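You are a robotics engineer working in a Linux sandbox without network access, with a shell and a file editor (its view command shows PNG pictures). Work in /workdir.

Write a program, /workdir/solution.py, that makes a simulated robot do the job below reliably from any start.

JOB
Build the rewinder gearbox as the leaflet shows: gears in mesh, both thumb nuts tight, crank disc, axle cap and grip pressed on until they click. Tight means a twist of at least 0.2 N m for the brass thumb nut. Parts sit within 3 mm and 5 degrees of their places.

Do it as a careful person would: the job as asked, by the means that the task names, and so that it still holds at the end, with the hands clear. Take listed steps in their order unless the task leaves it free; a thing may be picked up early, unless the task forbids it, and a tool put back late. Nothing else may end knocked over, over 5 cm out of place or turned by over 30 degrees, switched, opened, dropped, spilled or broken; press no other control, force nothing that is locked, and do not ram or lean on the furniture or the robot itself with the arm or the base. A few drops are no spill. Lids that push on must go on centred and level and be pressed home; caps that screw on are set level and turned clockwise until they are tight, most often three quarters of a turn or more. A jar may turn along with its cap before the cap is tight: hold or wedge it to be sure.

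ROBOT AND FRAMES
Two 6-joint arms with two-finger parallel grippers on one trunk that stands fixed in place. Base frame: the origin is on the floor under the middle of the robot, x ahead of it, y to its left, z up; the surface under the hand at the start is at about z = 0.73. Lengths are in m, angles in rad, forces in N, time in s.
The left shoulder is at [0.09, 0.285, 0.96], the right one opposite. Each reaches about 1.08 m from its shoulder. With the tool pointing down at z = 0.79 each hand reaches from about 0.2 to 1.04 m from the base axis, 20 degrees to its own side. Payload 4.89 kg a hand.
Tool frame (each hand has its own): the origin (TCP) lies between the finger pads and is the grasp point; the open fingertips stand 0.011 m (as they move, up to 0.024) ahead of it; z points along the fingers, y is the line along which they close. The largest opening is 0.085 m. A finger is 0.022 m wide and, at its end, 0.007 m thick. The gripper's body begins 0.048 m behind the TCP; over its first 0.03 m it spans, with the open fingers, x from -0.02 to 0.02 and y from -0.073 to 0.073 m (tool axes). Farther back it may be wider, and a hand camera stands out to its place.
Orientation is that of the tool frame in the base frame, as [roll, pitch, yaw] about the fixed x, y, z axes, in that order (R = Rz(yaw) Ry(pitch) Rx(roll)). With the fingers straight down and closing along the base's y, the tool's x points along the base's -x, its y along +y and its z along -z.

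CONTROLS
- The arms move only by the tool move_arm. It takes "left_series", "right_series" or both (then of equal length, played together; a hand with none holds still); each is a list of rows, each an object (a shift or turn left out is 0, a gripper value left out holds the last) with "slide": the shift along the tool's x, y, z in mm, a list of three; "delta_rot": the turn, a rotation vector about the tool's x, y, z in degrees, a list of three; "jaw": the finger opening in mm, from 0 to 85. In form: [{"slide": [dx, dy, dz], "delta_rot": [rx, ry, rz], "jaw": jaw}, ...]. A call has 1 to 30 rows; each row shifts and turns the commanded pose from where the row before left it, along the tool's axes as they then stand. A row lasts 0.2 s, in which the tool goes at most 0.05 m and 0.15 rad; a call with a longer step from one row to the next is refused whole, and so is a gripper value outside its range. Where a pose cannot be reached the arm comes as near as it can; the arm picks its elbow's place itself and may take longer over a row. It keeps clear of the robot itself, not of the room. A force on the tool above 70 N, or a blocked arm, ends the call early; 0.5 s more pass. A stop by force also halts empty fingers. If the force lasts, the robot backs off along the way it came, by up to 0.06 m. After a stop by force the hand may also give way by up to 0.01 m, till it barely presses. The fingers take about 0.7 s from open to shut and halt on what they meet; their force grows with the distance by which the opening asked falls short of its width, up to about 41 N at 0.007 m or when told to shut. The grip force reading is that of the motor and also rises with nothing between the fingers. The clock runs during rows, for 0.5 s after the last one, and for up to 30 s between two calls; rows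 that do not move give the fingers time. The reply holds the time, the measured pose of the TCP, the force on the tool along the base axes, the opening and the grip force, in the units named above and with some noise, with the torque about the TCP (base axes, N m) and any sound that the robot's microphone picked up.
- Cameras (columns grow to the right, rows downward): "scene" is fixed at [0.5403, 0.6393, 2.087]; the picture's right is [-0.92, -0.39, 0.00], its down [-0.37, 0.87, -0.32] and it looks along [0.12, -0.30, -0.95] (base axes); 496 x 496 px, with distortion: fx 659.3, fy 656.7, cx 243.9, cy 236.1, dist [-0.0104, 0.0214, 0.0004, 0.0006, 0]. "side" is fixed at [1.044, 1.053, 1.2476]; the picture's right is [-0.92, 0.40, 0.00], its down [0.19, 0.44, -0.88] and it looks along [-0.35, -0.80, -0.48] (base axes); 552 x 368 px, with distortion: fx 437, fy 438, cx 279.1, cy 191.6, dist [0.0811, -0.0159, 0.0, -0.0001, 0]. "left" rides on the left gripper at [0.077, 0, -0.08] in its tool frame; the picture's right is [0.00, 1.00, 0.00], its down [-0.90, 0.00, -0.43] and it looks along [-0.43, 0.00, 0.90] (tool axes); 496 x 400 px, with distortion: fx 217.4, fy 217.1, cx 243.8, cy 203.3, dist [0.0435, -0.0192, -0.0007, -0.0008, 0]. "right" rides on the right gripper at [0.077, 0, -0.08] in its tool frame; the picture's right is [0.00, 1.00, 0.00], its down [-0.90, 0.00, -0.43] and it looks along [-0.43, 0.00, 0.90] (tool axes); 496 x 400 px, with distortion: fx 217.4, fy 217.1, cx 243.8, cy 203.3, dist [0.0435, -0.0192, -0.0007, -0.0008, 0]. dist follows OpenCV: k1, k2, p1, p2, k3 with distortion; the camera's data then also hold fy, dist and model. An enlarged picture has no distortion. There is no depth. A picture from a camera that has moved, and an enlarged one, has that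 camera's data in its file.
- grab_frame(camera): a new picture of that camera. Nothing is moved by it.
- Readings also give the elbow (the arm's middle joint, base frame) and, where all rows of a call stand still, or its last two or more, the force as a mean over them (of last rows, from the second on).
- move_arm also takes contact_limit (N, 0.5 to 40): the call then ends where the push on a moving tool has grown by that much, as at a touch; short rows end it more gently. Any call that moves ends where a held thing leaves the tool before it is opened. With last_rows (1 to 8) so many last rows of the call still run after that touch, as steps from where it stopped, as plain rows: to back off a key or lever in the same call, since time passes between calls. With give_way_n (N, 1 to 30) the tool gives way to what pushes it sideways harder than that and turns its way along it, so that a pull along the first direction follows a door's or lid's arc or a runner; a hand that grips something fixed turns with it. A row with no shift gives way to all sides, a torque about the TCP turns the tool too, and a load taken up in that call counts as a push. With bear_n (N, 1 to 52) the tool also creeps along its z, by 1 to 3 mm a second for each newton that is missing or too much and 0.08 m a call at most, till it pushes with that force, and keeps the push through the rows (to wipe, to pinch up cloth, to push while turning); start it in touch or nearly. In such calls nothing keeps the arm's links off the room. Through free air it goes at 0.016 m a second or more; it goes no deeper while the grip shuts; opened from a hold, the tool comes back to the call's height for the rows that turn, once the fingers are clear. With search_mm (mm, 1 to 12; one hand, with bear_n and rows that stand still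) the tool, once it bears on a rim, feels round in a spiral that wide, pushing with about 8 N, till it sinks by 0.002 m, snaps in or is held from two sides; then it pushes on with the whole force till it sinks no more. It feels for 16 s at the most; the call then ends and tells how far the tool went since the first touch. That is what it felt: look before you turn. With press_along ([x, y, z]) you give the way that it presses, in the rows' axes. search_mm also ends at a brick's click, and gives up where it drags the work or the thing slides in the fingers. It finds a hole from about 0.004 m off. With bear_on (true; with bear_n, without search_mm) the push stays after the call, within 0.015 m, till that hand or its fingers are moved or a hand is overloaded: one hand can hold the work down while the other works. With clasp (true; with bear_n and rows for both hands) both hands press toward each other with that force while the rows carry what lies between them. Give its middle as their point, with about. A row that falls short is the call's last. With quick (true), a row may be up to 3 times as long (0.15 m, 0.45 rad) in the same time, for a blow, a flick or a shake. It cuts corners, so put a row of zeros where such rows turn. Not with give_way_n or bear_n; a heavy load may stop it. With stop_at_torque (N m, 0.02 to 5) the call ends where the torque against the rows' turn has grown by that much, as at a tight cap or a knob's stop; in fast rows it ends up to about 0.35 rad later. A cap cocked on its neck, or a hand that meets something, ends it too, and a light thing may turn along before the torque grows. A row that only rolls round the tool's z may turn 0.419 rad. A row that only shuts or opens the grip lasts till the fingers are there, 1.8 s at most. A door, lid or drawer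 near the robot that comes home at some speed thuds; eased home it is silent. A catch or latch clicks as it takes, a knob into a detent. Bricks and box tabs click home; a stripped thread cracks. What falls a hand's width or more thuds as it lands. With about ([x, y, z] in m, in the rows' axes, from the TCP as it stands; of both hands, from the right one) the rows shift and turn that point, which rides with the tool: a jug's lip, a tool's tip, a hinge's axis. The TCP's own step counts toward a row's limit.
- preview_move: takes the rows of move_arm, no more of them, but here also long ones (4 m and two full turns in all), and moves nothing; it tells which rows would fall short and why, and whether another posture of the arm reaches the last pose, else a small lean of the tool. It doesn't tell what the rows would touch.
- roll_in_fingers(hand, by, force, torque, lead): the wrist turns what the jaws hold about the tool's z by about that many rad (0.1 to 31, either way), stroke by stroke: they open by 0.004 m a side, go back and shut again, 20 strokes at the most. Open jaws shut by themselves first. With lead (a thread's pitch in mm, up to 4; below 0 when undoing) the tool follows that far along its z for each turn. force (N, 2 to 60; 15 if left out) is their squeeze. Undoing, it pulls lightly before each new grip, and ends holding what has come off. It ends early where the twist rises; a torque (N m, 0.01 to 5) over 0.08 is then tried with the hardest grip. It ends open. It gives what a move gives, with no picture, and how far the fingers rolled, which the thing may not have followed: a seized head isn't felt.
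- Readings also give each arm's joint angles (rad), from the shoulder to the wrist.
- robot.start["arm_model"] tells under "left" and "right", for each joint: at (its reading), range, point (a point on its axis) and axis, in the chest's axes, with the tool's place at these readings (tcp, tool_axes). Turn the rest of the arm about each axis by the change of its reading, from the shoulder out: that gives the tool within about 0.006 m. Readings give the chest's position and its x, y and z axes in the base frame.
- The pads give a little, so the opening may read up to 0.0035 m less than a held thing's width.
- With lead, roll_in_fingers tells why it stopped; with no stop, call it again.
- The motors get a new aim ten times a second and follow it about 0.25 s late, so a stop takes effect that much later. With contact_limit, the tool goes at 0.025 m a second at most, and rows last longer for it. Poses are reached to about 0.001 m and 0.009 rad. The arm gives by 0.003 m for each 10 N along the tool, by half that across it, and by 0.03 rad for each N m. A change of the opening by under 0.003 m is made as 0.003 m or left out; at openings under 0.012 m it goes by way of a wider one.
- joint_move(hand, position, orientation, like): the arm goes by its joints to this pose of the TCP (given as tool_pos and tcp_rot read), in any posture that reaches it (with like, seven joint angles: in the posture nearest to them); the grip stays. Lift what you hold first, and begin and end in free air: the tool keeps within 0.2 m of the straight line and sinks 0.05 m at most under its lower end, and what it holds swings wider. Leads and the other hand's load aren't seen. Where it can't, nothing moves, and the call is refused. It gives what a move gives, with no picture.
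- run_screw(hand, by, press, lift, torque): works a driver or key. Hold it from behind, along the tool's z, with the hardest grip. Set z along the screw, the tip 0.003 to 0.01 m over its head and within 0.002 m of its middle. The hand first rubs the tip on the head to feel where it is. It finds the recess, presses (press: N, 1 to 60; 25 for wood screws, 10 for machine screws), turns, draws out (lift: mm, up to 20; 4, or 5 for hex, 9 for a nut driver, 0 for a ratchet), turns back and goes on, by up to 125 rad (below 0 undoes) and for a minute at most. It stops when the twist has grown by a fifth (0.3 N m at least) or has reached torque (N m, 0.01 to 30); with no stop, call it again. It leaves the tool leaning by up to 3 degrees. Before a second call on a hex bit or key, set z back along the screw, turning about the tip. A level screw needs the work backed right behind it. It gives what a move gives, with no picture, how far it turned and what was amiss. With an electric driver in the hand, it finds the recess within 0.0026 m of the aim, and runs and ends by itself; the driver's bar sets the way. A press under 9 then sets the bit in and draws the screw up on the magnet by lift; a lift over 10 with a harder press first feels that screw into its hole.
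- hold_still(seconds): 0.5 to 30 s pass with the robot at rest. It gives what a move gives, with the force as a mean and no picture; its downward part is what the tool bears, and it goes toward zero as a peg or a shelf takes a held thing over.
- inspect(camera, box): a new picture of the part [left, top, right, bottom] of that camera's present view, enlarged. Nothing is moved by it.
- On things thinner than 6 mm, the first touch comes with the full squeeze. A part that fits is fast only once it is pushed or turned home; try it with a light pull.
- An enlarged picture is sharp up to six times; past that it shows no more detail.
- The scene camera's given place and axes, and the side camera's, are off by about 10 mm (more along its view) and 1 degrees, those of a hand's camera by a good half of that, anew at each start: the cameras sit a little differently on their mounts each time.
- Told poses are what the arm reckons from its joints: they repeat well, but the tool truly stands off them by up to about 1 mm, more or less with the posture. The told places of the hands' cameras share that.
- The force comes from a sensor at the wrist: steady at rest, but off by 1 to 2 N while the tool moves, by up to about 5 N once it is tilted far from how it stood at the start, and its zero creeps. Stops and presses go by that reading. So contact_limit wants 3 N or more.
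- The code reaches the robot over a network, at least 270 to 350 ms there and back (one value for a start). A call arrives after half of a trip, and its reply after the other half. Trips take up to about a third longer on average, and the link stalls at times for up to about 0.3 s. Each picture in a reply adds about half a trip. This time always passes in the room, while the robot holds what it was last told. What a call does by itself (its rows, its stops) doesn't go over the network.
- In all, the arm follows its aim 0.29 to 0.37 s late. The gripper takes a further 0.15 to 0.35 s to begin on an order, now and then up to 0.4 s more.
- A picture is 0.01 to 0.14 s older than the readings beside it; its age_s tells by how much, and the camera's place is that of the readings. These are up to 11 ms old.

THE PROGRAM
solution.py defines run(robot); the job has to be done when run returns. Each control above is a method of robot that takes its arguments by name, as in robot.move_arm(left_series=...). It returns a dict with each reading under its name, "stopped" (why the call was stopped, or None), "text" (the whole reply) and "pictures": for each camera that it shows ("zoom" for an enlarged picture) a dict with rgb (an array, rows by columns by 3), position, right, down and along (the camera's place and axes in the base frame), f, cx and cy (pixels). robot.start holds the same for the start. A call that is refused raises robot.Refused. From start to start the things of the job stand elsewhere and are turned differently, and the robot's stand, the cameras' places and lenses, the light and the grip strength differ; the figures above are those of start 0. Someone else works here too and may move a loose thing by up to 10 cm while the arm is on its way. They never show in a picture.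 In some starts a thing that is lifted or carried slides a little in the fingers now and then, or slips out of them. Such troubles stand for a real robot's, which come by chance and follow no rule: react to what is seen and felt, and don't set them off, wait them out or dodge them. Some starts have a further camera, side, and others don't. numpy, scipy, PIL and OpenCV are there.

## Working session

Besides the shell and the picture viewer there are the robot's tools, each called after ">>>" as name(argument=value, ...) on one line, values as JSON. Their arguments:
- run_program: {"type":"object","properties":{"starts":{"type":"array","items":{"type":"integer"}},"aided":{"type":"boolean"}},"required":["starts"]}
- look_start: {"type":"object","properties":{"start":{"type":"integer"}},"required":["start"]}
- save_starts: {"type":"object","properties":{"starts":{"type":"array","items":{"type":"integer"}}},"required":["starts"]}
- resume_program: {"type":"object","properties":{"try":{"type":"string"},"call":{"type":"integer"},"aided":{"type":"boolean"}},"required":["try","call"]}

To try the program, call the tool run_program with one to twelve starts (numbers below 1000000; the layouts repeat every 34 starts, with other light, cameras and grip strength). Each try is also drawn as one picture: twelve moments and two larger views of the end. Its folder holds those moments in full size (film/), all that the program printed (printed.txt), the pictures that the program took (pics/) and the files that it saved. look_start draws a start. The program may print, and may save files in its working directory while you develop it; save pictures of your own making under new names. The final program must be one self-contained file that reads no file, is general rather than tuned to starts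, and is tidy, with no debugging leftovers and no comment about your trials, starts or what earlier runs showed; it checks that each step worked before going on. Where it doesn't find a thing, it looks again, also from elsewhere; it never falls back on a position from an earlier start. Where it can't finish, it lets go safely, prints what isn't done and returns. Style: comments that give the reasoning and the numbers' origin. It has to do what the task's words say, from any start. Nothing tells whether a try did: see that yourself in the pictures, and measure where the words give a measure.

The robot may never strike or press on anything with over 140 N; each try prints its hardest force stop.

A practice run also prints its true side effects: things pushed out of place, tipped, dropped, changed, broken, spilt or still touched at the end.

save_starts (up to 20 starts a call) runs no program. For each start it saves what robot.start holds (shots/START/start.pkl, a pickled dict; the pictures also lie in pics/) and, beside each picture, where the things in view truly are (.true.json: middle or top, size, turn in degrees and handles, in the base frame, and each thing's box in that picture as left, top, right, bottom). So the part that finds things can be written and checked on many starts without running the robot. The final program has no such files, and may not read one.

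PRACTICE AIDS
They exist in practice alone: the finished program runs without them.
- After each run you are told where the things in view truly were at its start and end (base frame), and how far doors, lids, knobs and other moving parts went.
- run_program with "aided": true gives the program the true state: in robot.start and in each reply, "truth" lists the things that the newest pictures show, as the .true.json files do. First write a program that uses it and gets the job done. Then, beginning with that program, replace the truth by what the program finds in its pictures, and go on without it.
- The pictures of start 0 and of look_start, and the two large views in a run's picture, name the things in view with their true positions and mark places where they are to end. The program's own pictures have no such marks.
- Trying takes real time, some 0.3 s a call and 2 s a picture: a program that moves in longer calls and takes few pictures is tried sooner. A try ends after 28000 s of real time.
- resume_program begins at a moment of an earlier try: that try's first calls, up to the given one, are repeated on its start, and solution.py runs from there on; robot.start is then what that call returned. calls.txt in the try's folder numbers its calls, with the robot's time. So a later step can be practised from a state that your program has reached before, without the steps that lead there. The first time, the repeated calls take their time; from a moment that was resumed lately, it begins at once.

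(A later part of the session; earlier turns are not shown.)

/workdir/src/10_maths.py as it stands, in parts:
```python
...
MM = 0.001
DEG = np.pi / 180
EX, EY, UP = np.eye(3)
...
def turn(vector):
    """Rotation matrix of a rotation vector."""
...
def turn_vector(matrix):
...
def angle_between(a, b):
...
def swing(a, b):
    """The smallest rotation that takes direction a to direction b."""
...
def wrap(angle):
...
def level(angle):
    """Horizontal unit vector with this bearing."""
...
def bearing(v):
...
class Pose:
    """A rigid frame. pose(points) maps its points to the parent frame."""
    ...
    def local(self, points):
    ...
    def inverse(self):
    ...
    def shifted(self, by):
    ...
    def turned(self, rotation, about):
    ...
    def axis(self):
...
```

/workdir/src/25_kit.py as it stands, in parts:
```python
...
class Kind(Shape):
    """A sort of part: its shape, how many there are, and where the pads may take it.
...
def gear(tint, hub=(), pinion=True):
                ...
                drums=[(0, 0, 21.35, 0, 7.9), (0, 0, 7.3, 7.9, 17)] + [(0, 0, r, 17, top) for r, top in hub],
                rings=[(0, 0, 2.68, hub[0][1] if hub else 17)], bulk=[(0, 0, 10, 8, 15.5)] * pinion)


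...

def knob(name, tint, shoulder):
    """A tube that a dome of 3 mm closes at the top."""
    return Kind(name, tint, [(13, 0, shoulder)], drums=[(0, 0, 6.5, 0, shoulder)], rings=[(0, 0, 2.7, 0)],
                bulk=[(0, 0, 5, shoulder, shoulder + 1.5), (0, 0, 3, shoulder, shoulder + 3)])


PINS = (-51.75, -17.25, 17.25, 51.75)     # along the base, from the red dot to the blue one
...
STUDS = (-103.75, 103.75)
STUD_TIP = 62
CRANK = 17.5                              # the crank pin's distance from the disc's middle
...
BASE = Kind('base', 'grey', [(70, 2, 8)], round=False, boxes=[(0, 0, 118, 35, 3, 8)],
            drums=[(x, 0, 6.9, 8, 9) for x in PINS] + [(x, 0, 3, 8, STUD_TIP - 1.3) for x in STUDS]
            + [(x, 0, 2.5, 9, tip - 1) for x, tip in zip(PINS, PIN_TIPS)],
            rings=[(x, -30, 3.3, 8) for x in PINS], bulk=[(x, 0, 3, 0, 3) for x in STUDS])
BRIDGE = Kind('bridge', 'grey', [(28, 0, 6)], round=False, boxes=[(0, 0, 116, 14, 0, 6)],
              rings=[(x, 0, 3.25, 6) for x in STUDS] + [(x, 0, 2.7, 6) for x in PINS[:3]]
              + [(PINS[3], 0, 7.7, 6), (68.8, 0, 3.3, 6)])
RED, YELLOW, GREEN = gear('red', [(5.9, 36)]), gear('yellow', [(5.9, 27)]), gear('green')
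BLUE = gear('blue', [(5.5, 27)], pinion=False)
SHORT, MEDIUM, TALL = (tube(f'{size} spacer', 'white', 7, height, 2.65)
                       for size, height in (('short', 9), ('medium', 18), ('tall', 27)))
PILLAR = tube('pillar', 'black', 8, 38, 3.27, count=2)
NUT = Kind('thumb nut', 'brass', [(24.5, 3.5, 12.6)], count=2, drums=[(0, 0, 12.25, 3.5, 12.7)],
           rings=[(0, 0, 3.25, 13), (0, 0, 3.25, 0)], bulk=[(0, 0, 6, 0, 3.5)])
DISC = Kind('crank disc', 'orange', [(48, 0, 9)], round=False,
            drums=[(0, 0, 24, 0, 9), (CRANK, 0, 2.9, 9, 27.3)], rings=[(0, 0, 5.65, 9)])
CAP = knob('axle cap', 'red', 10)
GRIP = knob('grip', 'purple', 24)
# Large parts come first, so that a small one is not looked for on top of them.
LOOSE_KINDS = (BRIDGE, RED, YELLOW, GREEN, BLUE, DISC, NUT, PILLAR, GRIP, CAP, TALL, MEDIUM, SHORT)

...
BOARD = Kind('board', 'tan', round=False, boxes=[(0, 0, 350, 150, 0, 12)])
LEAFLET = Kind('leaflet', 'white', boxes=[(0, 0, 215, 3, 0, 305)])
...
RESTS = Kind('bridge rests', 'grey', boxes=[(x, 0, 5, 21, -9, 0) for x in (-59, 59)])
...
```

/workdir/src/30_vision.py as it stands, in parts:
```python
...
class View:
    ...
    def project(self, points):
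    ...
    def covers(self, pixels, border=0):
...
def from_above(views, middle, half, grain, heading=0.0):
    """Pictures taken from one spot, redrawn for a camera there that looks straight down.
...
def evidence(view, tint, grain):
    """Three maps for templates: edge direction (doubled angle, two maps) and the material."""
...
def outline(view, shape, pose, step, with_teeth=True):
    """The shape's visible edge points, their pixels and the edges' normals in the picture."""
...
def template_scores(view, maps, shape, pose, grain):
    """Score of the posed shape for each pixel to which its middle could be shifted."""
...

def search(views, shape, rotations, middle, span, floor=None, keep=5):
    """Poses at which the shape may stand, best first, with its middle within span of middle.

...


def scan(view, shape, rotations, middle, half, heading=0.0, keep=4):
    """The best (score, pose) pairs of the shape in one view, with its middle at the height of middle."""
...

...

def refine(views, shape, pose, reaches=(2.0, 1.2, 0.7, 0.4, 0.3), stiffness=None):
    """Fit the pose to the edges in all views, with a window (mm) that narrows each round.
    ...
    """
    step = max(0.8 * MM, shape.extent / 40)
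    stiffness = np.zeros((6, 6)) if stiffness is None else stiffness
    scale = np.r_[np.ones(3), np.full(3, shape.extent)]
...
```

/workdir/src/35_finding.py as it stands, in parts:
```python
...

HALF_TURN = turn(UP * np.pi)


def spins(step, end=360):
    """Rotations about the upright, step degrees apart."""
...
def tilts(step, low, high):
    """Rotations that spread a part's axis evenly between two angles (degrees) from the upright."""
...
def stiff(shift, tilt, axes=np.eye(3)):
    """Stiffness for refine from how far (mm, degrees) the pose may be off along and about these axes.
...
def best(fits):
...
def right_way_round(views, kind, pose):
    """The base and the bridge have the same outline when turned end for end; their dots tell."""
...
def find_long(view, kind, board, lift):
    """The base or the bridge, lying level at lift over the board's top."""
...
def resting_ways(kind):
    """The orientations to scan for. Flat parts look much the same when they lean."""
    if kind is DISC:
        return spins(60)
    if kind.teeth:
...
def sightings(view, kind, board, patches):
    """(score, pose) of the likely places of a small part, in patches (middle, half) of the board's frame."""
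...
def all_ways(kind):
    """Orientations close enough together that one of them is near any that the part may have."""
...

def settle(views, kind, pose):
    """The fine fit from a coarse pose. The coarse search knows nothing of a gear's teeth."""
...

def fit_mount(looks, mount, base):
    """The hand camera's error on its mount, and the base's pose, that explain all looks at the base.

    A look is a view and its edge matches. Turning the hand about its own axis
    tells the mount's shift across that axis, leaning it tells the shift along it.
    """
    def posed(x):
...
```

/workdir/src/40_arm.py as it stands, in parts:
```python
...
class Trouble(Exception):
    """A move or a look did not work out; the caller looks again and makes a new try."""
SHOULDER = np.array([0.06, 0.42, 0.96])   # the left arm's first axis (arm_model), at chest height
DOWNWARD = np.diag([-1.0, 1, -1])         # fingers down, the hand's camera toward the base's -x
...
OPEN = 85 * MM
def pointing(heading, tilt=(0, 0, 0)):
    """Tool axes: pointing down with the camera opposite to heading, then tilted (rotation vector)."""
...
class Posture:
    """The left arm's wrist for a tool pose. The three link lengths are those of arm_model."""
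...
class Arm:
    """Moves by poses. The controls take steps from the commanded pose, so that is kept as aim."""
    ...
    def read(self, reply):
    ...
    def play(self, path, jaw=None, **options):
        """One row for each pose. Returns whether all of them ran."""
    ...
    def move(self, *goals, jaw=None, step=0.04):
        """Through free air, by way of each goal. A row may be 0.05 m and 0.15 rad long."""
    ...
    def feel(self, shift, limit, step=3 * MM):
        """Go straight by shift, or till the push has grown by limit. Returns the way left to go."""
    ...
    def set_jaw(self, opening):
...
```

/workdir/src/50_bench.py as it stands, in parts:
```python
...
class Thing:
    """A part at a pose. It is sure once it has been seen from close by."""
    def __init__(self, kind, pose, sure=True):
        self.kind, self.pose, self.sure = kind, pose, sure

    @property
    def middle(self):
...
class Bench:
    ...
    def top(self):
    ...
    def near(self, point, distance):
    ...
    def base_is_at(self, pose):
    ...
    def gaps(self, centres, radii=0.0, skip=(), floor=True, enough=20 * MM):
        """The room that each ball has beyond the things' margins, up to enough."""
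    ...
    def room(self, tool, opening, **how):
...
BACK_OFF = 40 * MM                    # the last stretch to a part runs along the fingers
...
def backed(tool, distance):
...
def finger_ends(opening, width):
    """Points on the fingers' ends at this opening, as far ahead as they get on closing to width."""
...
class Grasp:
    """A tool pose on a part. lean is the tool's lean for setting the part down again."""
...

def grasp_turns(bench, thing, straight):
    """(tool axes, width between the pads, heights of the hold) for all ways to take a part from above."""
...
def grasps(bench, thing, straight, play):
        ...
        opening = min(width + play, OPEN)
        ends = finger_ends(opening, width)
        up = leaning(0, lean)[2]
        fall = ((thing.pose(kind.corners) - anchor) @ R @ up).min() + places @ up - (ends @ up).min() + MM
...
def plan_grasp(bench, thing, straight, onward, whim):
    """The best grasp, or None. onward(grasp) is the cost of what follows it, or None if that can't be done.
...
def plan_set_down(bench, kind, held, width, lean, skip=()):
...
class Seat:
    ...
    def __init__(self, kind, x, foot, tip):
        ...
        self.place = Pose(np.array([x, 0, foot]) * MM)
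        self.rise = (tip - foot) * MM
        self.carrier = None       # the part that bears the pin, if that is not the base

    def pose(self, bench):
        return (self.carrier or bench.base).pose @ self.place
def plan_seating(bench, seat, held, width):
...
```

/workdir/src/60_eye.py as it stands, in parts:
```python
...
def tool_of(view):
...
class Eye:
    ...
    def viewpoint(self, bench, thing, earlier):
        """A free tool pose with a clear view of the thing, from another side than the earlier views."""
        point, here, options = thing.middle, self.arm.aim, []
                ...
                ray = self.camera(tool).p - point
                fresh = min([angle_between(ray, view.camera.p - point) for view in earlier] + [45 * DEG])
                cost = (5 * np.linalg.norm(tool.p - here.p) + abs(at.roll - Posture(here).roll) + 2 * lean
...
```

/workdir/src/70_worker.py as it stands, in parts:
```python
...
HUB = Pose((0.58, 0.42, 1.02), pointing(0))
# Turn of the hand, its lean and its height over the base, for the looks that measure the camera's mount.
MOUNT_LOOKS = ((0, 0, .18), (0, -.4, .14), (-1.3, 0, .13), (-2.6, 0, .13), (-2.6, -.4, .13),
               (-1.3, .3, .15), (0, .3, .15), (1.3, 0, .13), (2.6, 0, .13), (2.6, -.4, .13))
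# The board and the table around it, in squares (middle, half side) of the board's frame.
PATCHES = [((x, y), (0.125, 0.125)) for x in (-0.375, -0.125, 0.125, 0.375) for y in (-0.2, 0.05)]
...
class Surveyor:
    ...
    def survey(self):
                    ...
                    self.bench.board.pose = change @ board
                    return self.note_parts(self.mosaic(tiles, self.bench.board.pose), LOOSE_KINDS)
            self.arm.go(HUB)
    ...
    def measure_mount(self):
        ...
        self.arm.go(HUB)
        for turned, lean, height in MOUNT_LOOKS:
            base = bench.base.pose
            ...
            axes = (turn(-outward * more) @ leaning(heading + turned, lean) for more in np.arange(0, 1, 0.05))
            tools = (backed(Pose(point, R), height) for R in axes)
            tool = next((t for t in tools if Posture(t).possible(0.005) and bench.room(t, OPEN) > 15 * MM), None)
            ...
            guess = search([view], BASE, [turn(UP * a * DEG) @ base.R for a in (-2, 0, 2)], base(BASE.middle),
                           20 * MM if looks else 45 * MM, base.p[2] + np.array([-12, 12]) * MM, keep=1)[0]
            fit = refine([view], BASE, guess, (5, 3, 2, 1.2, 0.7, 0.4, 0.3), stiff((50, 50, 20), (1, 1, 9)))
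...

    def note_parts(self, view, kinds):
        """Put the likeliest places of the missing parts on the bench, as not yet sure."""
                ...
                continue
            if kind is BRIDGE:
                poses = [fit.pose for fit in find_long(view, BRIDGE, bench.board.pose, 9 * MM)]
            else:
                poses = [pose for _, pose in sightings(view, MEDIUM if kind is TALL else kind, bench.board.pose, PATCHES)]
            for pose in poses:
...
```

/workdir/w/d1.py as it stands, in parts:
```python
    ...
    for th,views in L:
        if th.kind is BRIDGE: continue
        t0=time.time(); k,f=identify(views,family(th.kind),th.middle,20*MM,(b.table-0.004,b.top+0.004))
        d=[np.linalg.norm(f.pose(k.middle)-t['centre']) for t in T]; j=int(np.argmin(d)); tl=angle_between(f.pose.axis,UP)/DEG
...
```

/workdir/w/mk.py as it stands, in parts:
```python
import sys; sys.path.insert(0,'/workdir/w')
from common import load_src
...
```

```bash
cd /workdir && python3 - <<'E'
p='src/25_kit.py'; s=open(p).read()
s=s.replace('''def knob(name, tint, shoulder):
    """A tube that a dome of 3 mm closes at the top."""
    return Kind(name, tint, [(13, 0, shoulder)], drums=[(0, 0, 6.5, 0, shoulder)], rings=[(0, 0, 2.7, 0)],
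''','''def knob(name, tint, seam, shoulder):
    """A tube that a dome of 3 mm closes at the top. A seam shows where the bore ends."""
    return Kind(name, tint, [(13, 0, shoulder)], drums=[(0, 0, 6.5, 0, shoulder)],
                rings=[(0, 0, 2.7, 0), (0, 0, 6.5, seam)],
''').replace("'red', 10)","'red', 6.9, 10)").replace("'purple', 24)","'purple', 19.6, 24)")
s=s.replace("rings=[(0, 0, 2.68, hub[0][1] if hub else 17)], bulk","rings=[(0, 0, 2.68, z) for z in (0, hub[0][1] if hub else 17)],\n                bulk")
s=s.replace("rings=[(0, 0, 5.65, 9)])","rings=[(0, 0, 5.65, z) for z in (0, 9)])")
open(p,'w').write(s)

p='src/30_vision.py'; s=open(p).read()
a=s.index('def search'); b=s.index('def scan')
s=s[:a]+'''def search(views, shape, rotations, middle, span, floor, keep=1):
    """Poses at which the shape may stand, best first.

    Its middle lies within span of middle sideways, and its lowest point between the two heights of floor.
    """
    grain = np.clip(shape.extent / 28, 0.4 * MM, 2 * MM)
    flats = [from_above([v], middle, span + np.ptp(floor) + 1.5 * shape.extent, grain) for v in views]
    maps = [evidence(flat, shape.tint, grain) for flat in flats]
    rises = [-((shape.corners - shape.middle) @ R[2]).min() for R in rotations]
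    steps = np.arange(-(span // (1.5 * grain)), span // (1.5 * grain) + 1) * 1.5 * grain
    heights = np.arange(floor[0] + min(rises), floor[1] + max(rises) + 2 * grain, 1.5 * grain)
    grid = np.stack(np.meshgrid(heights, middle[1] + steps, middle[0] + steps, indexing='ij')[::-1], axis=-1)
    cells = [np.clip(np.round(flat.project(grid)).astype(int), 0, flat.rgb.shape[0] - 1) for flat in flats]
    found = []
    for R, rise in zip(rotations, rises):
        pose = Pose(middle - R @ shape.middle, R)
        layers = slice(*np.searchsorted(heights, (floor[0] + rise - grain, floor[1] + rise + grain)))
        total = sum(template_scores(flat, m, shape, pose, grain)[cell[layers, ..., 1], cell[layers, ..., 0]]
                    for flat, m, cell in zip(flats, maps, cells))
        found.append((total.max(), pose.shifted(grid[layers].reshape(-1, 3)[total.argmax()] - middle)))
    return [pose for _, pose in sorted(found, key=lambda f: -f[0])[:keep]]


'''+s[b:]
open(p,'w').write(s)

p='src/35_finding.py'; s=open(p).read()
a=s.index('def settle'); b=s.index('def fit_mount')
s=s[:a]+'''def lowest(kind, pose):
    return pose(kind.corners)[:, 2].min()


def flipped(kind, pose):
    """The part turned over, with its widest stretch where it was."""
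    return pose.turned(turn(pose.R[:, 0] * np.pi), pose(UP * kind.holds[0, 1:].mean()))


def phases(kind, pose):
    """A gear's teeth are 15 degrees apart; the fine fit finds them from a third of that."""
    return [pose @ Pose(R=turn(UP * a * DEG)) for a in ((0, 5, 10) if kind.teeth else (0,))]


def settle(views, kind, pose):
    """The fine fit from a coarse pose. The wide parts need a finer search first."""
    if kind.teeth or kind is DISC:
        turns = [turn(UP * a * DEG) for a in ((0,) if kind.teeth else (-15, 0, 15))]
        nearby = [R @ pose.R @ S for R in tilts(5, 0, 10) for S in turns]
        pose = search(views, kind, nearby, pose(kind.middle), 5 * MM, lowest(kind, pose) + PLUS_MINUS * 6 * MM)[0]
    return best(refine(views, kind, start) for start in phases(kind, pose))


def squared_up(views, kind, pose):
    """A part within 4 degrees of upright, or of upside down, stands on a flat face."""
    if kind.reversible and pose.axis[2] < 0:
        pose = flipped(kind, pose)
    if abs(pose.axis[2]) > np.cos(4 * DEG):
        pose = pose.turned(swing(pose.axis, UP * np.sign(pose.axis[2])), pose(kind.middle))
    return refine(views, kind, pose, (0.7, 0.4, 0.3), stiff((9, 9, 9), (0.01, 0.01, 9)))


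def identify(views, kinds, middle, span, floor, possible):
    """(kind, fit) of the part that best explains the views near middle. possible(kind, pose) sifts the fits."""
    found = []
    for kind in kinds:
        ways = all_ways(kind) if kind is not BRIDGE else spins(3, 180)
        poses = search(views, kind, ways, middle, span, floor, keep=4)
        if not kind.reversible and kind is not BRIDGE:
            poses += [flipped(kind, pose) for pose in poses[:2]]
        found += [(kind, settle(views, kind, pose)) for pose in poses]
    kind, fit = max(found, key=lambda f: (possible(f[0], f[1].pose), f[1].score))
    return kind, squared_up(views, kind, right_way_round(views, kind, fit.pose) if kind is BRIDGE else fit.pose)


'''+s[b:]
s=s.replace("HALF_TURN = turn(UP * np.pi)\n","HALF_TURN = turn(UP * np.pi)\nPLUS_MINUS = np.array([-1, 1])\n")
s=s.replace("    if kind is DISC:\n        return [R @ S for R in tilts(20, 0, 60)","    if kind is BRIDGE:\n        return spins(3, 180)\n    if kind is DISC:\n        return [R @ S for R in tilts(20, 0, 60)")
s=s.replace("""        ways = all_ways(kind) if kind is not BRIDGE else spins(3, 180)
        poses = search(views, kind, ways, middle""","""        poses = search(views, kind, all_ways(kind), middle""")
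s=s.replace("""    A look is a view and its edge matches. Turning the hand about its own axis
    tells the mount's shift across that axis, leaning it tells the shift along it.
""","""    A look is a view and its edge matches. Turning the hand about its own axis tells the mount's
    shift across that axis, leaning it tells the shift along it, and shifting it tells the mount's turn.
""")
open(p,'w').write(s)

p='src/60_eye.py'; s=open(p).read()
s=s.replace('from another side than the earlier views."""','from another side than the earlier rays."""')
s=s.replace("[angle_between(ray, view.camera.p - point) for view in earlier]","[angle_between(ray, other) for other in earlier]")
open(p,'w').write(s)

p='src/70_worker.py'; s=open(p).read()
a=s.index('# Turn of the hand, its lean'); b=s.index('# The board and the table')
s=s[:a]+'''# The hand's turn and lean, and the base's place in the tool's frame (mm), for measuring the camera's mount.
MOUNT_LOOKS = ((0, 0, (0, 0, 180)), (0, 0, (50, 110, 130)), (0, 0, (50, -110, 130)), (0, -.4, (0, 0, 140)),
               (-1.3, 0, (-40, 0, 130)), (-1.3, .3, (60, 0, 150)), (-2.6, 0, (70, 0, 130)), (-2.6, -.4, (0, 0, 130)),
               (0, .3, (0, 0, 150)), (1.3, 0, (70, 0, 130)), (2.6, 0, (30, 90, 130)), (2.6, -.4, (30, -70, 130)))
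'''+s[b:]
s=s.replace("for turned, lean, height in MOUNT_LOOKS","for turned, lean, stand in MOUNT_LOOKS").replace("(backed(Pose(point, R), height) for R in axes)","(Pose(point - R @ stand * MM, R) for R in axes)")
s=s.replace("base.p[2] + np.array([-12, 12]) * MM, keep=1)[0]","base.p[2] + PLUS_MINUS * 12 * MM)[0]")
a=s.index('    def note_parts')
s=s[:a]+'''    def note_parts(self, looks, kinds, on_base=False):
        """Put the likeliest places of the missing parts on the bench. A look is a view and its patches."""
        bench, board = self.bench, self.bench.board.pose
        for kind in kinds:
            wanted = self.missing(kind) - sum(not t.sure and t.kind in family(kind) for t in bench.loose)
            found = []
            for view, patches in looks if wanted > 0 else ():
                if kind is BRIDGE:
                    found += [(fit.score, fit.pose) for fit in find_long(view, BRIDGE, board, 9 * MM)]
                else:
                    found += sightings(view, kind, board, patches)
            for _, pose in sorted(found, key=lambda f: -f[0]):
                middle = pose(kind.middle)
                if wanted and self.is_new(kind, middle) and (on_base or not self.over_base(middle)):
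                    bench.loose.append(Thing(kind, pose, sure=False))
                    wanted -= 1

    def over_base(self, point, margin=0.0):
        return (np.abs(self.bench.base.pose.local(point)[:2]) < BASE.boxes[0, 2:4] + margin).all()

    def screens(self, thing, distance=0.1):
        return [t for t in self.bench.near(thing.middle, distance) if t is not thing and t.sure] + self.in_hand()

    def in_hand(self):
        return [Thing(self.load.kind, self.arm.aim @ self.load.pose)] if self.load else []

    def close_look(self, thing, margin):
        return self.eye.zoom(thing.pose(thing.kind.corners), margin, self.screens(thing))

    def examine(self, thing):
        """Look at a loose part from two sides, or three. It ends sure, or is struck off the bench."""
        bench, views = self.bench, []
        thing.sure = False
        floor = (bench.table - 3 * MM, bench.top + (60 if self.over_base(thing.middle, 15 * MM) else 11) * MM)

        def possible(kind, pose):
            return bench.gaps(pose(kind.skin), skip=bench.loose).min() > -4.5 * MM

        for _ in range(3):
            self.travel(self.eye.viewpoint(bench, thing, [view.camera.p - thing.middle for view in views]))
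            views.append(self.close_look(thing, 22 * MM))
            if len(views) < 2:
                continue
            kind, fit = identify(views[-2:], family(thing.kind), thing.middle, 22 * MM, floor, possible)
            twins = [t for t in bench.loose + bench.mounted if t.sure and t.kind.tint == kind.tint
                     and np.linalg.norm(t.middle - fit.pose(kind.middle)) < 6 * MM]
            if twins or fit.colour < 0.1 or fit.share < 0.2:
                break
            if fit.share > 0.42 and possible(kind, fit.pose):
                thing.kind, thing.pose, thing.sure, thing.views = kind, fit.pose, True, views[-2:]
                if kind is BRIDGE and lowest(BRIDGE, fit.pose) > bench.top + 6 * MM:
                    bench.rests = bench.rests or [Thing(RESTS, fit.pose)]
                return
            thing.pose = fit.pose.shifted(fit.pose(kind.middle) - fit.pose(thing.kind.middle))
        bench.loose.remove(thing)
        self.empty.append((thing.kind.tint, thing.middle))

    def examine_all(self):
        while any(not t.sure for t in self.bench.loose):
            self.examine(min((t for t in self.bench.loose if not t.sure),
                             key=lambda t: np.linalg.norm(t.middle - self.arm.aim.p)))

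    def looks_from_afar(self):
        self.travel(LEFT_PARKS[0])
        return [(self.mosaic(self.scene_views()[1], self.bench.board.pose), PATCHES)]

    def looks_from_above(self):
        """The hand's camera over each patch in turn; it sees what is hidden from the scene camera."""
        looks = []
        for middle, half in PATCHES:
            point = self.bench.board.pose((*middle, BOARD.height))
            heading, outward = Posture(Pose(point, DOWNWARD)).azimuth, level(bearing(point - SHOULDER) + np.pi / 2)
            tools = (Pose(point - R @ (0.06, 0, 0.2), R)
                     for R in (pointing(heading, -outward * lean) for lean in np.arange(0, 1, 0.1)))
            tool = next((t for t in tools if Posture(t).possible(0.01) and self.room(t, OPEN) > 15 * MM), None)
            if tool:
                self.travel(tool)
                looks.append((self.eye.zoom(point, 1.3 * half[0]), [(middle, half)]))
        return looks

    def locate(self, kind):
        """A loose part of this kind that has been seen from close by. Searches till there is one."""
        bench, looks = self.bench, None
        for take_looks in (None, self.looks_from_afar, None, None, self.looks_from_above, None, None):
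            if take_looks:
                looks = take_looks()
            if looks:
                self.note_parts(looks, [kind], on_base=True)
            self.examine_all()
            found = [t for t in bench.loose if t.kind is kind]
            if found:
                self.empty = []
                return min(found, key=lambda t: t.tilt + np.linalg.norm(t.middle - SHOULDER))
            if self.missing(kind) <= 0:
                # The family is complete without it, so one of the others was misjudged or has been moved.
                for thing in bench.loose:
                    thing.sure &= thing.kind not in family(kind)
        self.empty = []
        raise Trouble(f'the {kind.name} was not found')

    def base_views(self):
        """The base in two or three enlarged pictures, as far as the camera has it in view."""
        base, views = self.bench.base, []
        for x in (-80, 0, 80):
            piece = base.pose(np.array([(x + a, b, 8) for a in (-40, 40) for b in (-35, 35)]) * MM)
            if self.eye.lens.covers(self.eye.pixels(self.arm.aim, piece)).sum() >= 2:
                views.append(self.eye.zoom(piece, 8 * MM, self.screens(base)))
        return views

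    def track_base(self):
        """Take the base's pose anew from where the hand is. Returns whether it lies about where it did."""
        bench, views = self.bench, self.base_views()
        pose, weights = bench.base.pose, stiff((5, 5, 0.7), (0.15, 0.15, 3))
        fit = refine(views, BASE, pose, (2.5, 1.5, 0.8, 0.5, 0.3), weights)
        if fit.share < 0.5:
            guess = search(views, BASE, [turn(UP * a * DEG) @ pose.R for a in range(-12, 13, 2)], pose(BASE.middle),
                           25 * MM, pose.p[2] + PLUS_MINUS * MM)[0]
            fit = best([fit, refine(views, BASE, levelled(guess, pose.p[2]), (4, 2.5, 1.5, 0.8, 0.5, 0.3), weights)])
        if fit.share > 0.42:
            bench.base_is_at(levelled(fit.pose))
        return fit.share > 0.42

    def find_base(self):
        """Track the base from a free place; if it has been moved far, the scene camera looks for it first."""
        bench = self.bench
        for attempt in range(3):
            if attempt:
                view, _ = self.looks_from_afar()[0]
                fits = find_long(view, BASE, bench.board.pose, 0)[attempt - 1:attempt]
                if fits:
                    bench.base_is_at(levelled(fits[0].pose, bench.base.pose.p[2]))
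            self.travel(self.eye.viewpoint(bench, bench.base, []))
            if self.track_base():
                return
        raise Trouble('the base was not found')
'''
s=s.replace("return self.note_parts(self.mosaic(tiles, self.bench.board.pose), LOOSE_KINDS)","return self.note_parts([(self.mosaic(tiles, self.bench.board.pose), PATCHES)], LOOSE_KINDS)")
open(p,'w').write(s)
p='src/25_kit.py'; s=open(p).read()
s=s.replace("CAP, TALL, MEDIUM, SHORT)","CAP, MEDIUM)").replace("# Large parts come first, so that a small one is not looked for on top of them.","# Large parts come first, so that a small one is not looked for on top of them.\n# From afar the three spacers all look like the medium one.")
open(p,'w').write(s)
p='src/50_bench.py'; s=open(p).read()
s=s.replace("        self.kind, self.pose, self.sure = kind, pose, sure\n","        self.kind, self.pose, self.sure = kind, pose, sure\n        self.views = []           # the close views in which it was seen\n")
open(p,'w').write(s)
E
cat > src/80_handler.py <<'E'


# ---------------------------------------------------------------------------
# Taking parts up and setting them down
# ---------------------------------------------------------------------------

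TOUCH = 4.5        # N: over the 1 to 2 N that the force is off by in motion, under the 5 to 7 N that slide the base


class Handler(Surveyor):
    def __init__(self, robot):
        super().__init__(robot)
        self.grasp = None             # the grasp on the load
        self.setbacks = 0             # in the present step
        self.chance = np.random.default_rng(0)

    def whim(self):
        return 4 * self.setbacks * self.chance.random()

    def trace_board(self, thing):
        """Where a part lies near the board's edge, the close views of it also tell just where the edge runs."""
        board = self.bench.board
        off_edge = np.abs(np.abs(board.pose.local(thing.middle)[:2]) - BOARD.boxes[0, 2:4]).min()
        if off_edge < thing.kind.extent + 25 * MM:
            for view in thing.views:
                view.screens = [screen for screen in view.screens if screen[0] is not BOARD] + [(thing.kind, thing.pose)]
            fit = refine(thing.views, BOARD, board.pose, (4, 2.5, 1.5, 0.8), stiff((4, 4, 0.5), (0.01, 0.01, 0.2)), MM)
            if fit.share > 0.3:
                board.pose = levelled(fit.pose, board.pose.p[2])

    def pick(self, thing, grasp):
        """Take the part and lift it clear. A last look shows whether it is still there, and just where."""
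        arm, kind = self.arm, thing.kind
        self.travel(backed(grasp.tool, BACK_OFF), grasp.opening)
        view = self.close_look(thing, 6 * MM)
        fit = refine([view], kind, thing.pose, (1.5, 0.8, 0.5, 0.3), stiff((3, 3, 0.4), (0.1, 0.1, 3)))
        shift = (fit.pose(kind.middle) - thing.middle) * (1, 1, 0)
        if fit.share < 0.4 or np.linalg.norm(shift) > 2.5 * MM:
            thing.sure = False
            return False
        thing.pose = thing.pose.shifted(shift)
        short = arm.feel(grasp.tool.p + shift - arm.aim.p, TOUCH, 4 * MM)
        if short < 1.5 * MM:
            arm.set_jaw(0)
            # The pads give by up to 3.5 mm. A tube taken by its ends may swing round between them.
            if abs(arm.opening - grasp.width) < 4.5 * MM or (grasp.width not in kind.holds and arm.opening > 6 * MM):
                self.bench.loose.remove(thing)
                self.load, self.grasp = Thing(kind, centred(kind, arm.aim.inverse() @ thing.pose)), grasp
                rise = self.bench.top + 80 * MM - lowest(kind, thing.pose) if self.over_base(thing.middle) else 25 * MM
                lifted = arm.aim.shifted(UP * rise)
                arm.move(lifted if Posture(lifted).possible() else backed(arm.aim, BACK_OFF), step=0.012)
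                return True
            arm.set_jaw(grasp.opening)
        thing.sure = False
        self.setbacks += 1
        arm.move(backed(arm.aim, BACK_OFF))
        return False

    def let_go(self, play, away):
        """Open by play and back off by the shift away. Returns the part where it was let go."""
        thing = self.in_hand()[0]
        self.arm.set_jaw(min(self.arm.opening + play, OPEN))
        self.load = None
        self.arm.move(self.arm.aim.shifted(away), step=0.012)
        return thing

    def set_down(self):
        """Put the load on a free place of the board, upright if the grasp allows."""
        tool = plan_set_down(self.bench, self.load.kind, self.load.pose, self.grasp.width, self.grasp.lean)
        if not tool:
            raise Trouble('no free place on the board')
        self.travel(tool.shifted(UP * 25 * MM))
        self.arm.feel(-UP * 26.5 * MM, TOUCH - 1, 2 * MM)
        thing = self.let_go(12 * MM, -BACK_OFF * self.arm.aim.axis)
        thing.pose = thing.pose.shifted(UP * (self.bench.top - lowest(thing.kind, thing.pose)))
        thing.sure = False
        self.bench.loose.append(thing)

    def restage(self, thing):
        """Move a part that lies, leans, is far off or is hemmed in; failing that, one that is in the way."""
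        bench = self.bench
        beside = sorted(set(bench.near(thing.middle, 0.06)) & set(bench.loose) - {thing},
                        key=lambda t: np.linalg.norm(t.middle - thing.middle))
        for part in [thing] + beside:
            def onward(grasp):
                held = centred(part.kind, grasp.tool.inverse() @ part.pose)
                return 0 if plan_set_down(bench, part.kind, held, grasp.width, grasp.lean, [part]) else None

            self.trace_board(part)
            grasp = plan_grasp(bench, part, False, onward, self.whim)
            if grasp:
                return self.pick(part, grasp) and self.set_down()
        thing.sure = False
        raise Trouble(f'no way to take the {thing.kind.name}')

    def fetch(self, seat):
        """Take the part for this seat along its axis, after setting it up for that if need be."""
        for _ in range(8):
            thing, plans = self.locate(seat.kind), {}

            def onward(grasp):
                held = grasp.tool.inverse() @ thing.pose
                key = (grasp.width, round(held.p[2] / MM)) if seat.kind.round else grasp
                if key not in plans:
                    plans[key] = plan_seating(self.bench, seat, held, grasp.width)
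                return plans[key] and plans[key][0]

            self.trace_board(thing)
            grasp = thing.tilt < 3 * DEG and plan_grasp(self.bench, thing, True, onward, self.whim)
            if not grasp:
                self.restage(thing)
            elif self.pick(thing, grasp):
                return
        raise Trouble(f'the {seat.kind.name} could not be taken')

    def measure_load(self):
        """Look how the load sits in the fingers. Returns its pose in the room, or None if it can't be made out.

        One view tells the part's bearing well but its distance poorly. So the fit is held to where
        the part was taken across the fingers, and is free along them, which is the way it slides.
        """
        kind = self.load.kind
        guess = self.in_hand()[0]
        views = [self.eye.zoom(guess.pose(kind.corners), 8 * MM)]
        tool = tool_of(views[0])
        pose = tool @ self.load.pose
        weights = stiff((0.35, 1.5, 4), (1, 2, 9), tool.R)
        fit = best(refine(views, kind, start, (1.5, 0.8, 0.5, 0.3), weights) for start in phases(kind, pose))
        if fit.share < 0.6:
            leans = [turn(tool.R[:, 1] * a * DEG) @ pose.R for a in range(-24, 25, 6)]
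            floor = lowest(kind, pose) + np.array([-16, 3]) * MM
            for guess in search(views, kind, leans, pose(kind.middle), MM, floor, keep=3):
                fit = best([fit] + [refine(views, kind, start, stiffness=weights) for start in phases(kind, guess)])
        if fit.share < 0.35:
            return None
        self.load.pose = tool.inverse() @ fit.pose
        return fit.pose
E
cat > src/90_builder.py <<'E'


# ---------------------------------------------------------------------------
# Building the gearbox
# ---------------------------------------------------------------------------

HOVER = 5 * MM     # a part's foot over the tip of its pin while it is lined up

# The leaflet's steps, with the heights (mm over the base's foot) of each part's foot and of its pin's tip.
STEPS = (Seat(RED, PINS[0], 9, 55),
         Seat(SHORT, PINS[1], 9, 55), Seat(YELLOW, PINS[1], 18, 55),
         Seat(MEDIUM, PINS[2], 9, 55), Seat(GREEN, PINS[2], 27, 55),
         Seat(TALL, PINS[3], 9, 70), Seat(BLUE, PINS[3], 36, 70),
         Seat(PILLAR, STUDS[0], 8, 62), Seat(PILLAR, STUDS[1], 8, 62), Seat(BRIDGE, 0, 46, 70),
         Seat(NUT, STUDS[0], 52, 62), Seat(NUT, STUDS[1], 52, 62),
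         Seat(DISC, PINS[3], 54, 70), Seat(CAP, PINS[3], 63, 70), Seat(GRIP, PINS[3] + CRANK, 63, 82))


class Builder(Handler):
    def line_up(self, seat):
        """Bring the load's foot over its pin, by what the camera shows of both. Returns the height to let go at."""
        bench, arm = self.bench, self.arm
        for attempt in range(3):
            plan = plan_seating(bench, seat, self.load.pose, self.grasp.width)
            if not plan:
                raise Trouble(f'no room to put the {seat.kind.name} on')
            _, seated, lift = plan
            # It may hang lower than it did, so it arrives 12 mm higher than it is lined up.
            upright = Pose(self.load.pose.p, swing(self.load.pose.axis, -UP) @ self.load.pose.R)
            self.travel(seated.shifted(UP * (seat.rise + HOVER + 12 * MM)) @ upright.inverse())
            before = bench.base.pose
            if not self.track_base():
                self.find_base()
            elif np.linalg.norm(before(BASE.corners) - bench.base.pose(BASE.corners), axis=1).max() < 6 * MM:
                break
        for attempt in range(5):
            part = self.measure_load()
            if not part or angle_between(self.load.pose.axis, -UP) > 6 * DEG:
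                self.set_down()
                raise Trouble(f'the {seat.kind.name} has shifted in the fingers')
            goal = seat.pose(bench).shifted(UP * (seat.rise + HOVER))
            if seat.kind.round:
                goal.R = swing(part.axis, UP) @ part.R
            off = goal(seat.kind.corners) - part(seat.kind.corners)
            if np.abs(off[:, :2]).max() < 0.35 * MM and np.abs(off[:, 2]).max() < 1.5 * MM or attempt == 4:
                return lift, part.p[2] - seat.pose(bench).p[2]
            # Each correction ends going down, as the part will go on, so that the joints' play is taken up alike.
            aim = goal @ part.inverse() @ arm.aim
            arm.move(aim.shifted(UP * 5 * MM), aim, step=0.006)

    def ease(self, free):
        """Give way to the sideways force beyond the reading free; the arm yields 0.15 mm to a newton."""
        return np.clip((self.arm.force - free) * (1, 1, 0) * 0.15 * MM, -MM, MM)

    def lower(self, seat):
        """Thread the load on its pin and take it down as far as it goes."""
        arm = self.arm
        for attempt in range(3):
            lift, height = self.line_up(seat)
            free, bottom = arm.force, arm.aim.p[2] - height

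            def down():
                arm.feel(UP * min(bottom + lift - 0.5 * MM - arm.aim.p[2], -0.5 * MM), TOUCH, 2 * MM)
                return arm.aim.p[2] - bottom

            height = down()
            if height < seat.entry - 3 * MM:
                break
            if attempt == 0:
                arm.move(arm.aim.shifted(UP * 15 * MM))
                continue
            arm.play([arm.aim] * 2, bear_n=5, search_mm=4)
            height = arm.aim.p[2] - bottom
            if height < seat.entry - 2 * MM:
                break
            arm.move(arm.aim.shifted(UP * 15 * MM))
        else:
            self.set_down()
            raise Trouble(f'the {seat.kind.name} does not go on its pin')
        # It stops short where it binds, or where tooth meets tooth: ease it, turn it by a part of a tooth, go on.
        for twist in (5, 5, -15, -5, 12.5):
            if height < lift + 1.5 * MM:
                break
            eased = arm.aim.shifted(self.ease(free) + UP * 1.5 * MM)
            pin = seat.pose(self.bench).p
            arm.move(eased, eased.turned(turn(UP * twist * DEG * bool(seat.kind.teeth)), pin))
            height = down()
        return height

    def inspect_seat(self, seat):
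        """The part on this seat's pin as a close look finds it, or None."""
        bench, kind = self.bench, seat.kind
        ghost = Thing(kind, seat.pose(bench))
        self.travel(self.eye.viewpoint(bench, ghost, [UP]))
        if not self.track_base():
            self.find_base()
            ghost.pose = seat.pose(bench)
            self.travel(self.eye.viewpoint(bench, ghost, [UP]))
        pose = ghost.pose = seat.pose(bench)
        views = [self.eye.zoom(np.vstack([pose(kind.corners), pose(kind.corners + UP * seat.rise / 2)]), 5 * MM,
                               [t for t in self.screens(ghost)])]
        ways = [pose.R @ R for R in (spins(10) if kind is DISC else [np.eye(3)])]
        guess = search(views, kind, ways, pose(kind.middle), 0, pose.p[2] + np.array([-2 * MM, seat.rise]))[0]
        fit = best(refine(views, kind, start, (1.5, 0.8, 0.5, 0.3), stiff((0.2, 0.2, 9), (1, 1, 9)))
                   for coarse in (guess, pose) for start in phases(kind, coarse))
        return Thing(kind, fit.pose) if fit.share > 0.4 and fit.colour > 0.1 else None

    def mount(self, seat):
        if not self.load:
            self.fetch(seat)
        self.lower(seat)
        self.let_go(8 * MM, UP * (seat.rise + 15 * MM))
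        thing = self.inspect_seat(seat)
        if not thing:
            raise Trouble(f'the {seat.kind.name} is not on its pin')
        if thing.pose.p[2] - seat.pose(self.bench).p[2] > 2 * MM:
            self.bench.loose.append(thing)
            raise Trouble(f'the {seat.kind.name} sits high')
        self.bench.mounted.append(thing)

    def recover(self):
        """After a trouble: feel whether the load is still there, and rise into free air."""
        arm = self.arm
        arm.read(self.robot.hold_still(seconds=1))
        arm.aim = arm.pose
        if self.load and arm.opening < 4 * MM:
            self.load = None
        if not self.load:
            arm.set_jaw(max(arm.opening, 20 * MM))
        if self.room(arm.aim, arm.opening) < 10 * MM:
            arm.move(backed(arm.aim, 0.05), step=0.012)

    def step(self, seat):
        self.setbacks = 0
        for _ in range(8):
            try:
                return self.mount(seat)
            except Trouble:
                self.setbacks += 1
                self.recover()
        raise Trouble(f'the {seat.kind.name} is not mounted')
E
python3 - <<'E'
p='/workdir/src/30_vision.py'; s=open(p).read()
s=s.replace("0.4, 0.3), stiffness=None):","0.4, 0.3), stiffness=None, step=None):").replace("    step = max(0.8 * MM, shape.extent / 40)\n","    step = step or max(0.8 * MM, shape.extent / 40)\n")
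open(p,'w').write(s)
p='/workdir/src/50_bench.py'; s=open(p).read()
s=s.replace('''def grasp_turns(''','''def centred(kind, held):
    """A part's pose in the tool's frame once the pads have shut on it: midway between them, and flat to them."""
    if abs(held.axis[1]) < 0.3:
        held = held.turned(swing(held.axis, held.axis * (1, 0, 1)), held(kind.middle))
    return held.shifted(-EY * held(kind.middle)[1])


def grasp_turns(''')
s=s.replace("        self.rise = (tip - foot) * MM\n","        self.rise = (tip - foot) * MM\n        # The bridge's wide hole passes over the tallest pin; it is the studs that it has to find.\n        self.entry = (STUD_TIP - foot) * MM if kind is BRIDGE else self.rise\n")
s=s.replace("""        ends = finger_ends(opening, width)
        up =""","""        ends = finger_ends(opening, width)
        up =""")
open(p,'w').write(s)
E
cat > x/dev.py <<'E'
# ---- development harness (never part of the final file) ----
import pickle,time,copyreg,traceback,os,sys
np.set_printoptions(precision=2,suppress=True,linewidth=200)
KINDS={k.name:k for k in (BASE,BRIDGE,RED,YELLOW,GREEN,BLUE,SHORT,MEDIUM,TALL,PILLAR,NUT,DISC,CAP,GRIP,BOARD,LEAFLET,RESTS)}
LOG=open('log.txt','w'); SHOT=[0]
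class Spy:
    def __init__(s,r): s.r=r; s.start=r.start; s.n=0; s.Refused=r.Refused; s.clock=r.start.get('clock',0); s.truth=r.start.get('truth')
    def __getattr__(s,name):
        f=getattr(s.r,name)
        def call(**k):
            d=f(**k); s.n+=1; s.clock=d.get('clock',s.clock); s.truth=d.get('truth',s.truth)
            extra=[l for l in d['text'].split('\n') if l and not l.startswith(('left_','right_','chest','clock','truth','left joints','right joints','stopped'))] if name!='inspect' else []
            if (d.get('stopped') and 'as much as was asked' not in d['stopped']) or extra: log('   ~',name,{a:b for a,b in k.items() if 'series' not in a},d.get('stopped'),extra)
            return d
        return call
SPY=[None]
def log(*a):
    print('%d %.0fs'%(SPY[0].n,SPY[0].clock),*a,file=LOG,flush=True)
def draw(views,shape,pose,tag):
    ims=[]
    for v in views:
        im=cv2.resize(v.rgb[...,::-1],None,fx=1,fy=1).copy()
        for u in outline(v,shape,pose,0.001 if shape.extent<0.1 else 0.002)[1]:
            x,y=np.round(u).astype(int)
            if 0<=x<im.shape[1] and 0<=y<im.shape[0]: im[y:y+2,x:x+2]=(255,255,0) if shape.tint not in('blue','green') else (0,255,255)
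        ims.append(cv2.copyMakeBorder(im,0,max(0,400-im.shape[0]),0,0,0)[:400])
    os.makedirs('ov',exist_ok=True); cv2.imwrite('ov/%04d_%s.jpg'%(SPY[0].n,tag),np.hstack(ims))
FITS=[]
_refine=refine
def refine(views,shape,pose,*a,**k):
    f=_refine(views,shape,pose,*a,**k); FITS.append((views,shape,f)); del FITS[:-60]; return f
def bestfit(kind):
    c=[x for x in FITS if x[1] is kind and x[0] is FITS[-1][0]] or FITS[-1:]; return max(c,key=lambda x:x[2].score)
def hook(cls,name,after=None,before=None):
    f=getattr(cls,name)
    def g(self,*a,**k):
        st=before(self,*a) if before else None
        try: r=f(self,*a,**k)
        except Trouble as e:
            if not hasattr(e,'seen'): e.seen=1; log('TROUBLE in',name,e); ERR.append(str(e)[:40])
            raise
        if after: after(self,r,st,*a)
        return r
    setattr(cls,name,g)
ERR=[]
def a_exam(w,r,st,t):
    v,k,f=FITS[-1]; log('examine',k.name,'sure' if t.sure else 'GONE','%.2f/%.2f'%(f.share,f.colour),f.pose(k.middle)*1e3,'tilt %.0f low %.1f'%(angle_between(f.pose.axis,UP)/DEG,lowest(k,f.pose)*1e3-730)); draw(v,k,f.pose,'ex')
def a_pick(w,r,st,t,g):
    v,k,f=FITS[-1]; log('pick',k.name,r,'%.2f'%f.share,'shift',(f.pose(k.middle)-st)*1e3,'tilt %.0f lean %.0f w %.1f/%.1f'%(angle_between(g.tool.axis,-UP)/DEG,g.lean/DEG,g.width*1e3,w.arm.opening*1e3),w.load and w.load.pose.p*1e3); draw(v,k,f.pose,'pick')
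    if not r: ERR.append('pick '+k.name)
def a_load(w,r,st):
    v,k,f=bestfit(w.load.kind); log('  load','%.2f'%f.share,w.load.pose.p*1e3,'axis',w.load.pose.axis[:2]/DEG,'at',r and w.bench.base.pose.local(r.p)*1e3, '' if k.round or not r else 'yaw %.2f'%(wrap(bearing(r.R[:,0])-bearing(w.bench.base.pose.R[:,0]))/DEG)); draw(v,k,f.pose,'load')
def a_track(w,r,st):
    v,k,f=bestfit(BASE); log('  base',r,'%.2f'%f.share,len(v),st.local(f.pose.p)*1e3,turn_vector(st.R.T@f.pose.R)/DEG); draw(v,k,f.pose,'base')
def a_seat(w,r,st,seat):
    v,k,f=bestfit(seat.kind); log('seat',k.name,bool(r),'%.2f/%.2f'%(f.share,f.colour),seat.pose(w.bench).local(f.pose.p)*1e3,'tilt %.1f'%(angle_between(f.pose.axis,UP)/DEG)); draw(v,k,f.pose,'seat')
hook(Surveyor,'examine',a_exam); hook(Handler,'pick',a_pick,lambda w,t,g:t.middle); hook(Handler,'measure_load',a_load); hook(Surveyor,'track_base',a_track,lambda w:w.bench.base.pose)
hook(Builder,'inspect_seat',a_seat); hook(Builder,'lower',lambda w,r,st,seat:log('lower',seat.kind.name,'%.1f'%(r*1e3)))
hook(Handler,'set_down',lambda w,r,st:log('set down',w.bench.loose[-1].middle*1e3,'tilt %.0f'%(w.bench.loose[-1].tilt/DEG)))
hook(Arm,'feel',lambda a,r,st,shift,*x:log('  feel %.1f left %.1f'%(np.linalg.norm(shift)*1e3,r*1e3),'dF',a.force-st),lambda a,*x:a.force)
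hook(Builder,'mount'); hook(Surveyor,'travel'); hook(Surveyor,'looks_from_afar',lambda *a:log('AFAR')); hook(Surveyor,'looks_from_above',lambda *a:log('ABOVE'))
_go=Arm.go
def go(a,*goals,**k):
    try: return _go(a,*goals,**k)
    except Trouble:
        P=Posture(goals[-1]); log('go failed',goals[-1].p*1e3,goals[-1].axis,'off',(a.pose.p-goals[-1].p)*1e3,turn_vector(a.pose.R@goals[-1].R.T)/DEG,'stretch %.3f roll %.2f in %.2f'%(P.stretch,P.roll,P.inward)); raise
Arm.go=go
pk=lambda P:(P.p,P.R)
def save(w,i,tag=''):
    th=lambda t:(t.kind.name,pk(t.pose),t.sure,[(v.rgb,pk(v.camera),v.f,v.centre,pk(v.told)) for v in t.views] if i==0 else [])
    b=w.bench; pickle.dump(dict(n=SPY[0].n,i=i,board=pk(b.board.pose),base=pk(b.base.pose),rests=[th(t) for t in b.rests],loose=[th(t) for t in b.loose],mounted=[th(t) for t in b.mounted],mount=pk(w.eye.mount),scene=pk(w.scene_error),aim=pk(w.arm.aim),
      load=w.load and th(w.load),grasp=w.grasp and (w.grasp.width,w.grasp.opening,w.grasp.lean)),open('state%d.pkl'%SPY[0].n,'wb')); log('=== STEP',i,tag,'state%d'%SPY[0].n)
def restore(robot,path):
    S=pickle.load(open(path,'rb')); robot.start=dict(robot.start); robot.start['pictures']=pickle.load(open('/workdir/shots/0/start.pkl','rb'))['pictures']
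    if 'left_tool_pos' not in robot.start: robot.start.update({k:v for k,v in robot.hold_still(seconds=0.5).items() if k!='pictures'})
    w=Builder(robot); th=lambda t:Thing(KINDS[t[0]],Pose(*t[1]),t[2]); b=w.bench=Bench(Pose(*S['board']),Pose(*S['base']))
    b.rests,b.loose,b.mounted=[[th(t) for t in S[k]] for k in('rests','loose','mounted')]; w.eye.mount=Pose(*S['mount']); w.scene_error=Pose(*S['scene']); w.arm.aim=Pose(*S['aim'])
    if S['load']: w.load=th(S['load']); w.grasp=Grasp(None,*S['grasp'],0)
    robot.n+=S['n']; return w,S['i']
E
cat > x/r1.py <<'E'
def run(robot):
    robot=SPY[0]=Spy(robot); w=Builder(robot); i=-1
    try:
        w.survey(); log('survey',w.bench.base.pose.p*1e3,w.eye.mount.p*1e3,turn_vector(w.eye.mount.R)/DEG); w.examine_all()
        for i,seat in enumerate(STEPS[:10]):
            save(w,i,seat.kind.name); w.step(seat)
        save(w,10); i=10
    except Exception as e:
        log(traceback.format_exc()); print(repr(e))
    print('steps',i,ERR)
E
python3 w/mk.py 90 x/dev.py x/r1.py && python3 - <<'E'
import sys; sys.path.insert(0,'/workdir/w')
s=open('/workdir/w/d1.py').read()
s=s.replace("(b.table-0.004,b.top+0.004))","(b.table-0.003,b.top+0.011),lambda k,p:b.gaps(p(k.skin)).min()>-0.0045)").replace("        if th.kind is BRIDGE: continue\n","")
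open('/workdir/w/d1.py','w').write(s)
E
python3 w/d1.py 009:21 009:3
```

```text
21 brid 0.75/0.91 z20.3 1s | thum 0.73/0.93 z-0.4 4s | cran 0.70/0.97 z11.6 7s | thum 0.65/0.97 z12.0 4s | grip 0.71/0.80 z11.5 4s d0.6 t89/90 | axle 0.69/0.86 z12.4 7s | yell 0.55/0.94 z11.4 4s | blue 0.57/0.91 z11.3 4s | medi 0.60/0.39 z11.4 11s | tall 0.80/0.36 z-0.7 11s | shor 0.80/0.40 z-0.4 11s d0.5 t89/90 | red  0.57/0.95 z1.4 4s d0.3 t25/25 | gree 0.49/0.90 z10.9 4s | pill 0.78/0.87 z11.0 2s | pill 0.66/0.78 z11.3 2s
3 !!brid 0.63/0.92 z19.3 1s d2.1 t0/0 | thum 0.76/0.95 z12.1 4s | !!grip 0.48/0.91 z10.6 4s d2.9 t74/90 | !!cran 0.54/0.98 z11.1 8s d2.1 t0/0 | thum 0.56/0.96 z10.7 4s | yell 0.57/0.95 z11.6 4s | !!pill 0.50/0.85 z9.8 2s d2.6 t0/0 | !!tall 0.54/0.49 z10.4 11s d1.4 t4/0 | shor 0.52/0.53 z-0.9 10s | medi 0.52/0.41 z-0.6 11s | blue 0.39/0.92 z0.9 4s d1.6 t20/20 | gree 0.37/0.89 z11.1 4s | red  0.40/0.96 z1.6 4s d0.9 t20/20 | pill 0.40/0.93 z-0.7 2s | axle 0.48/0.96 z-0.8 8s d0.7 t91/90
```

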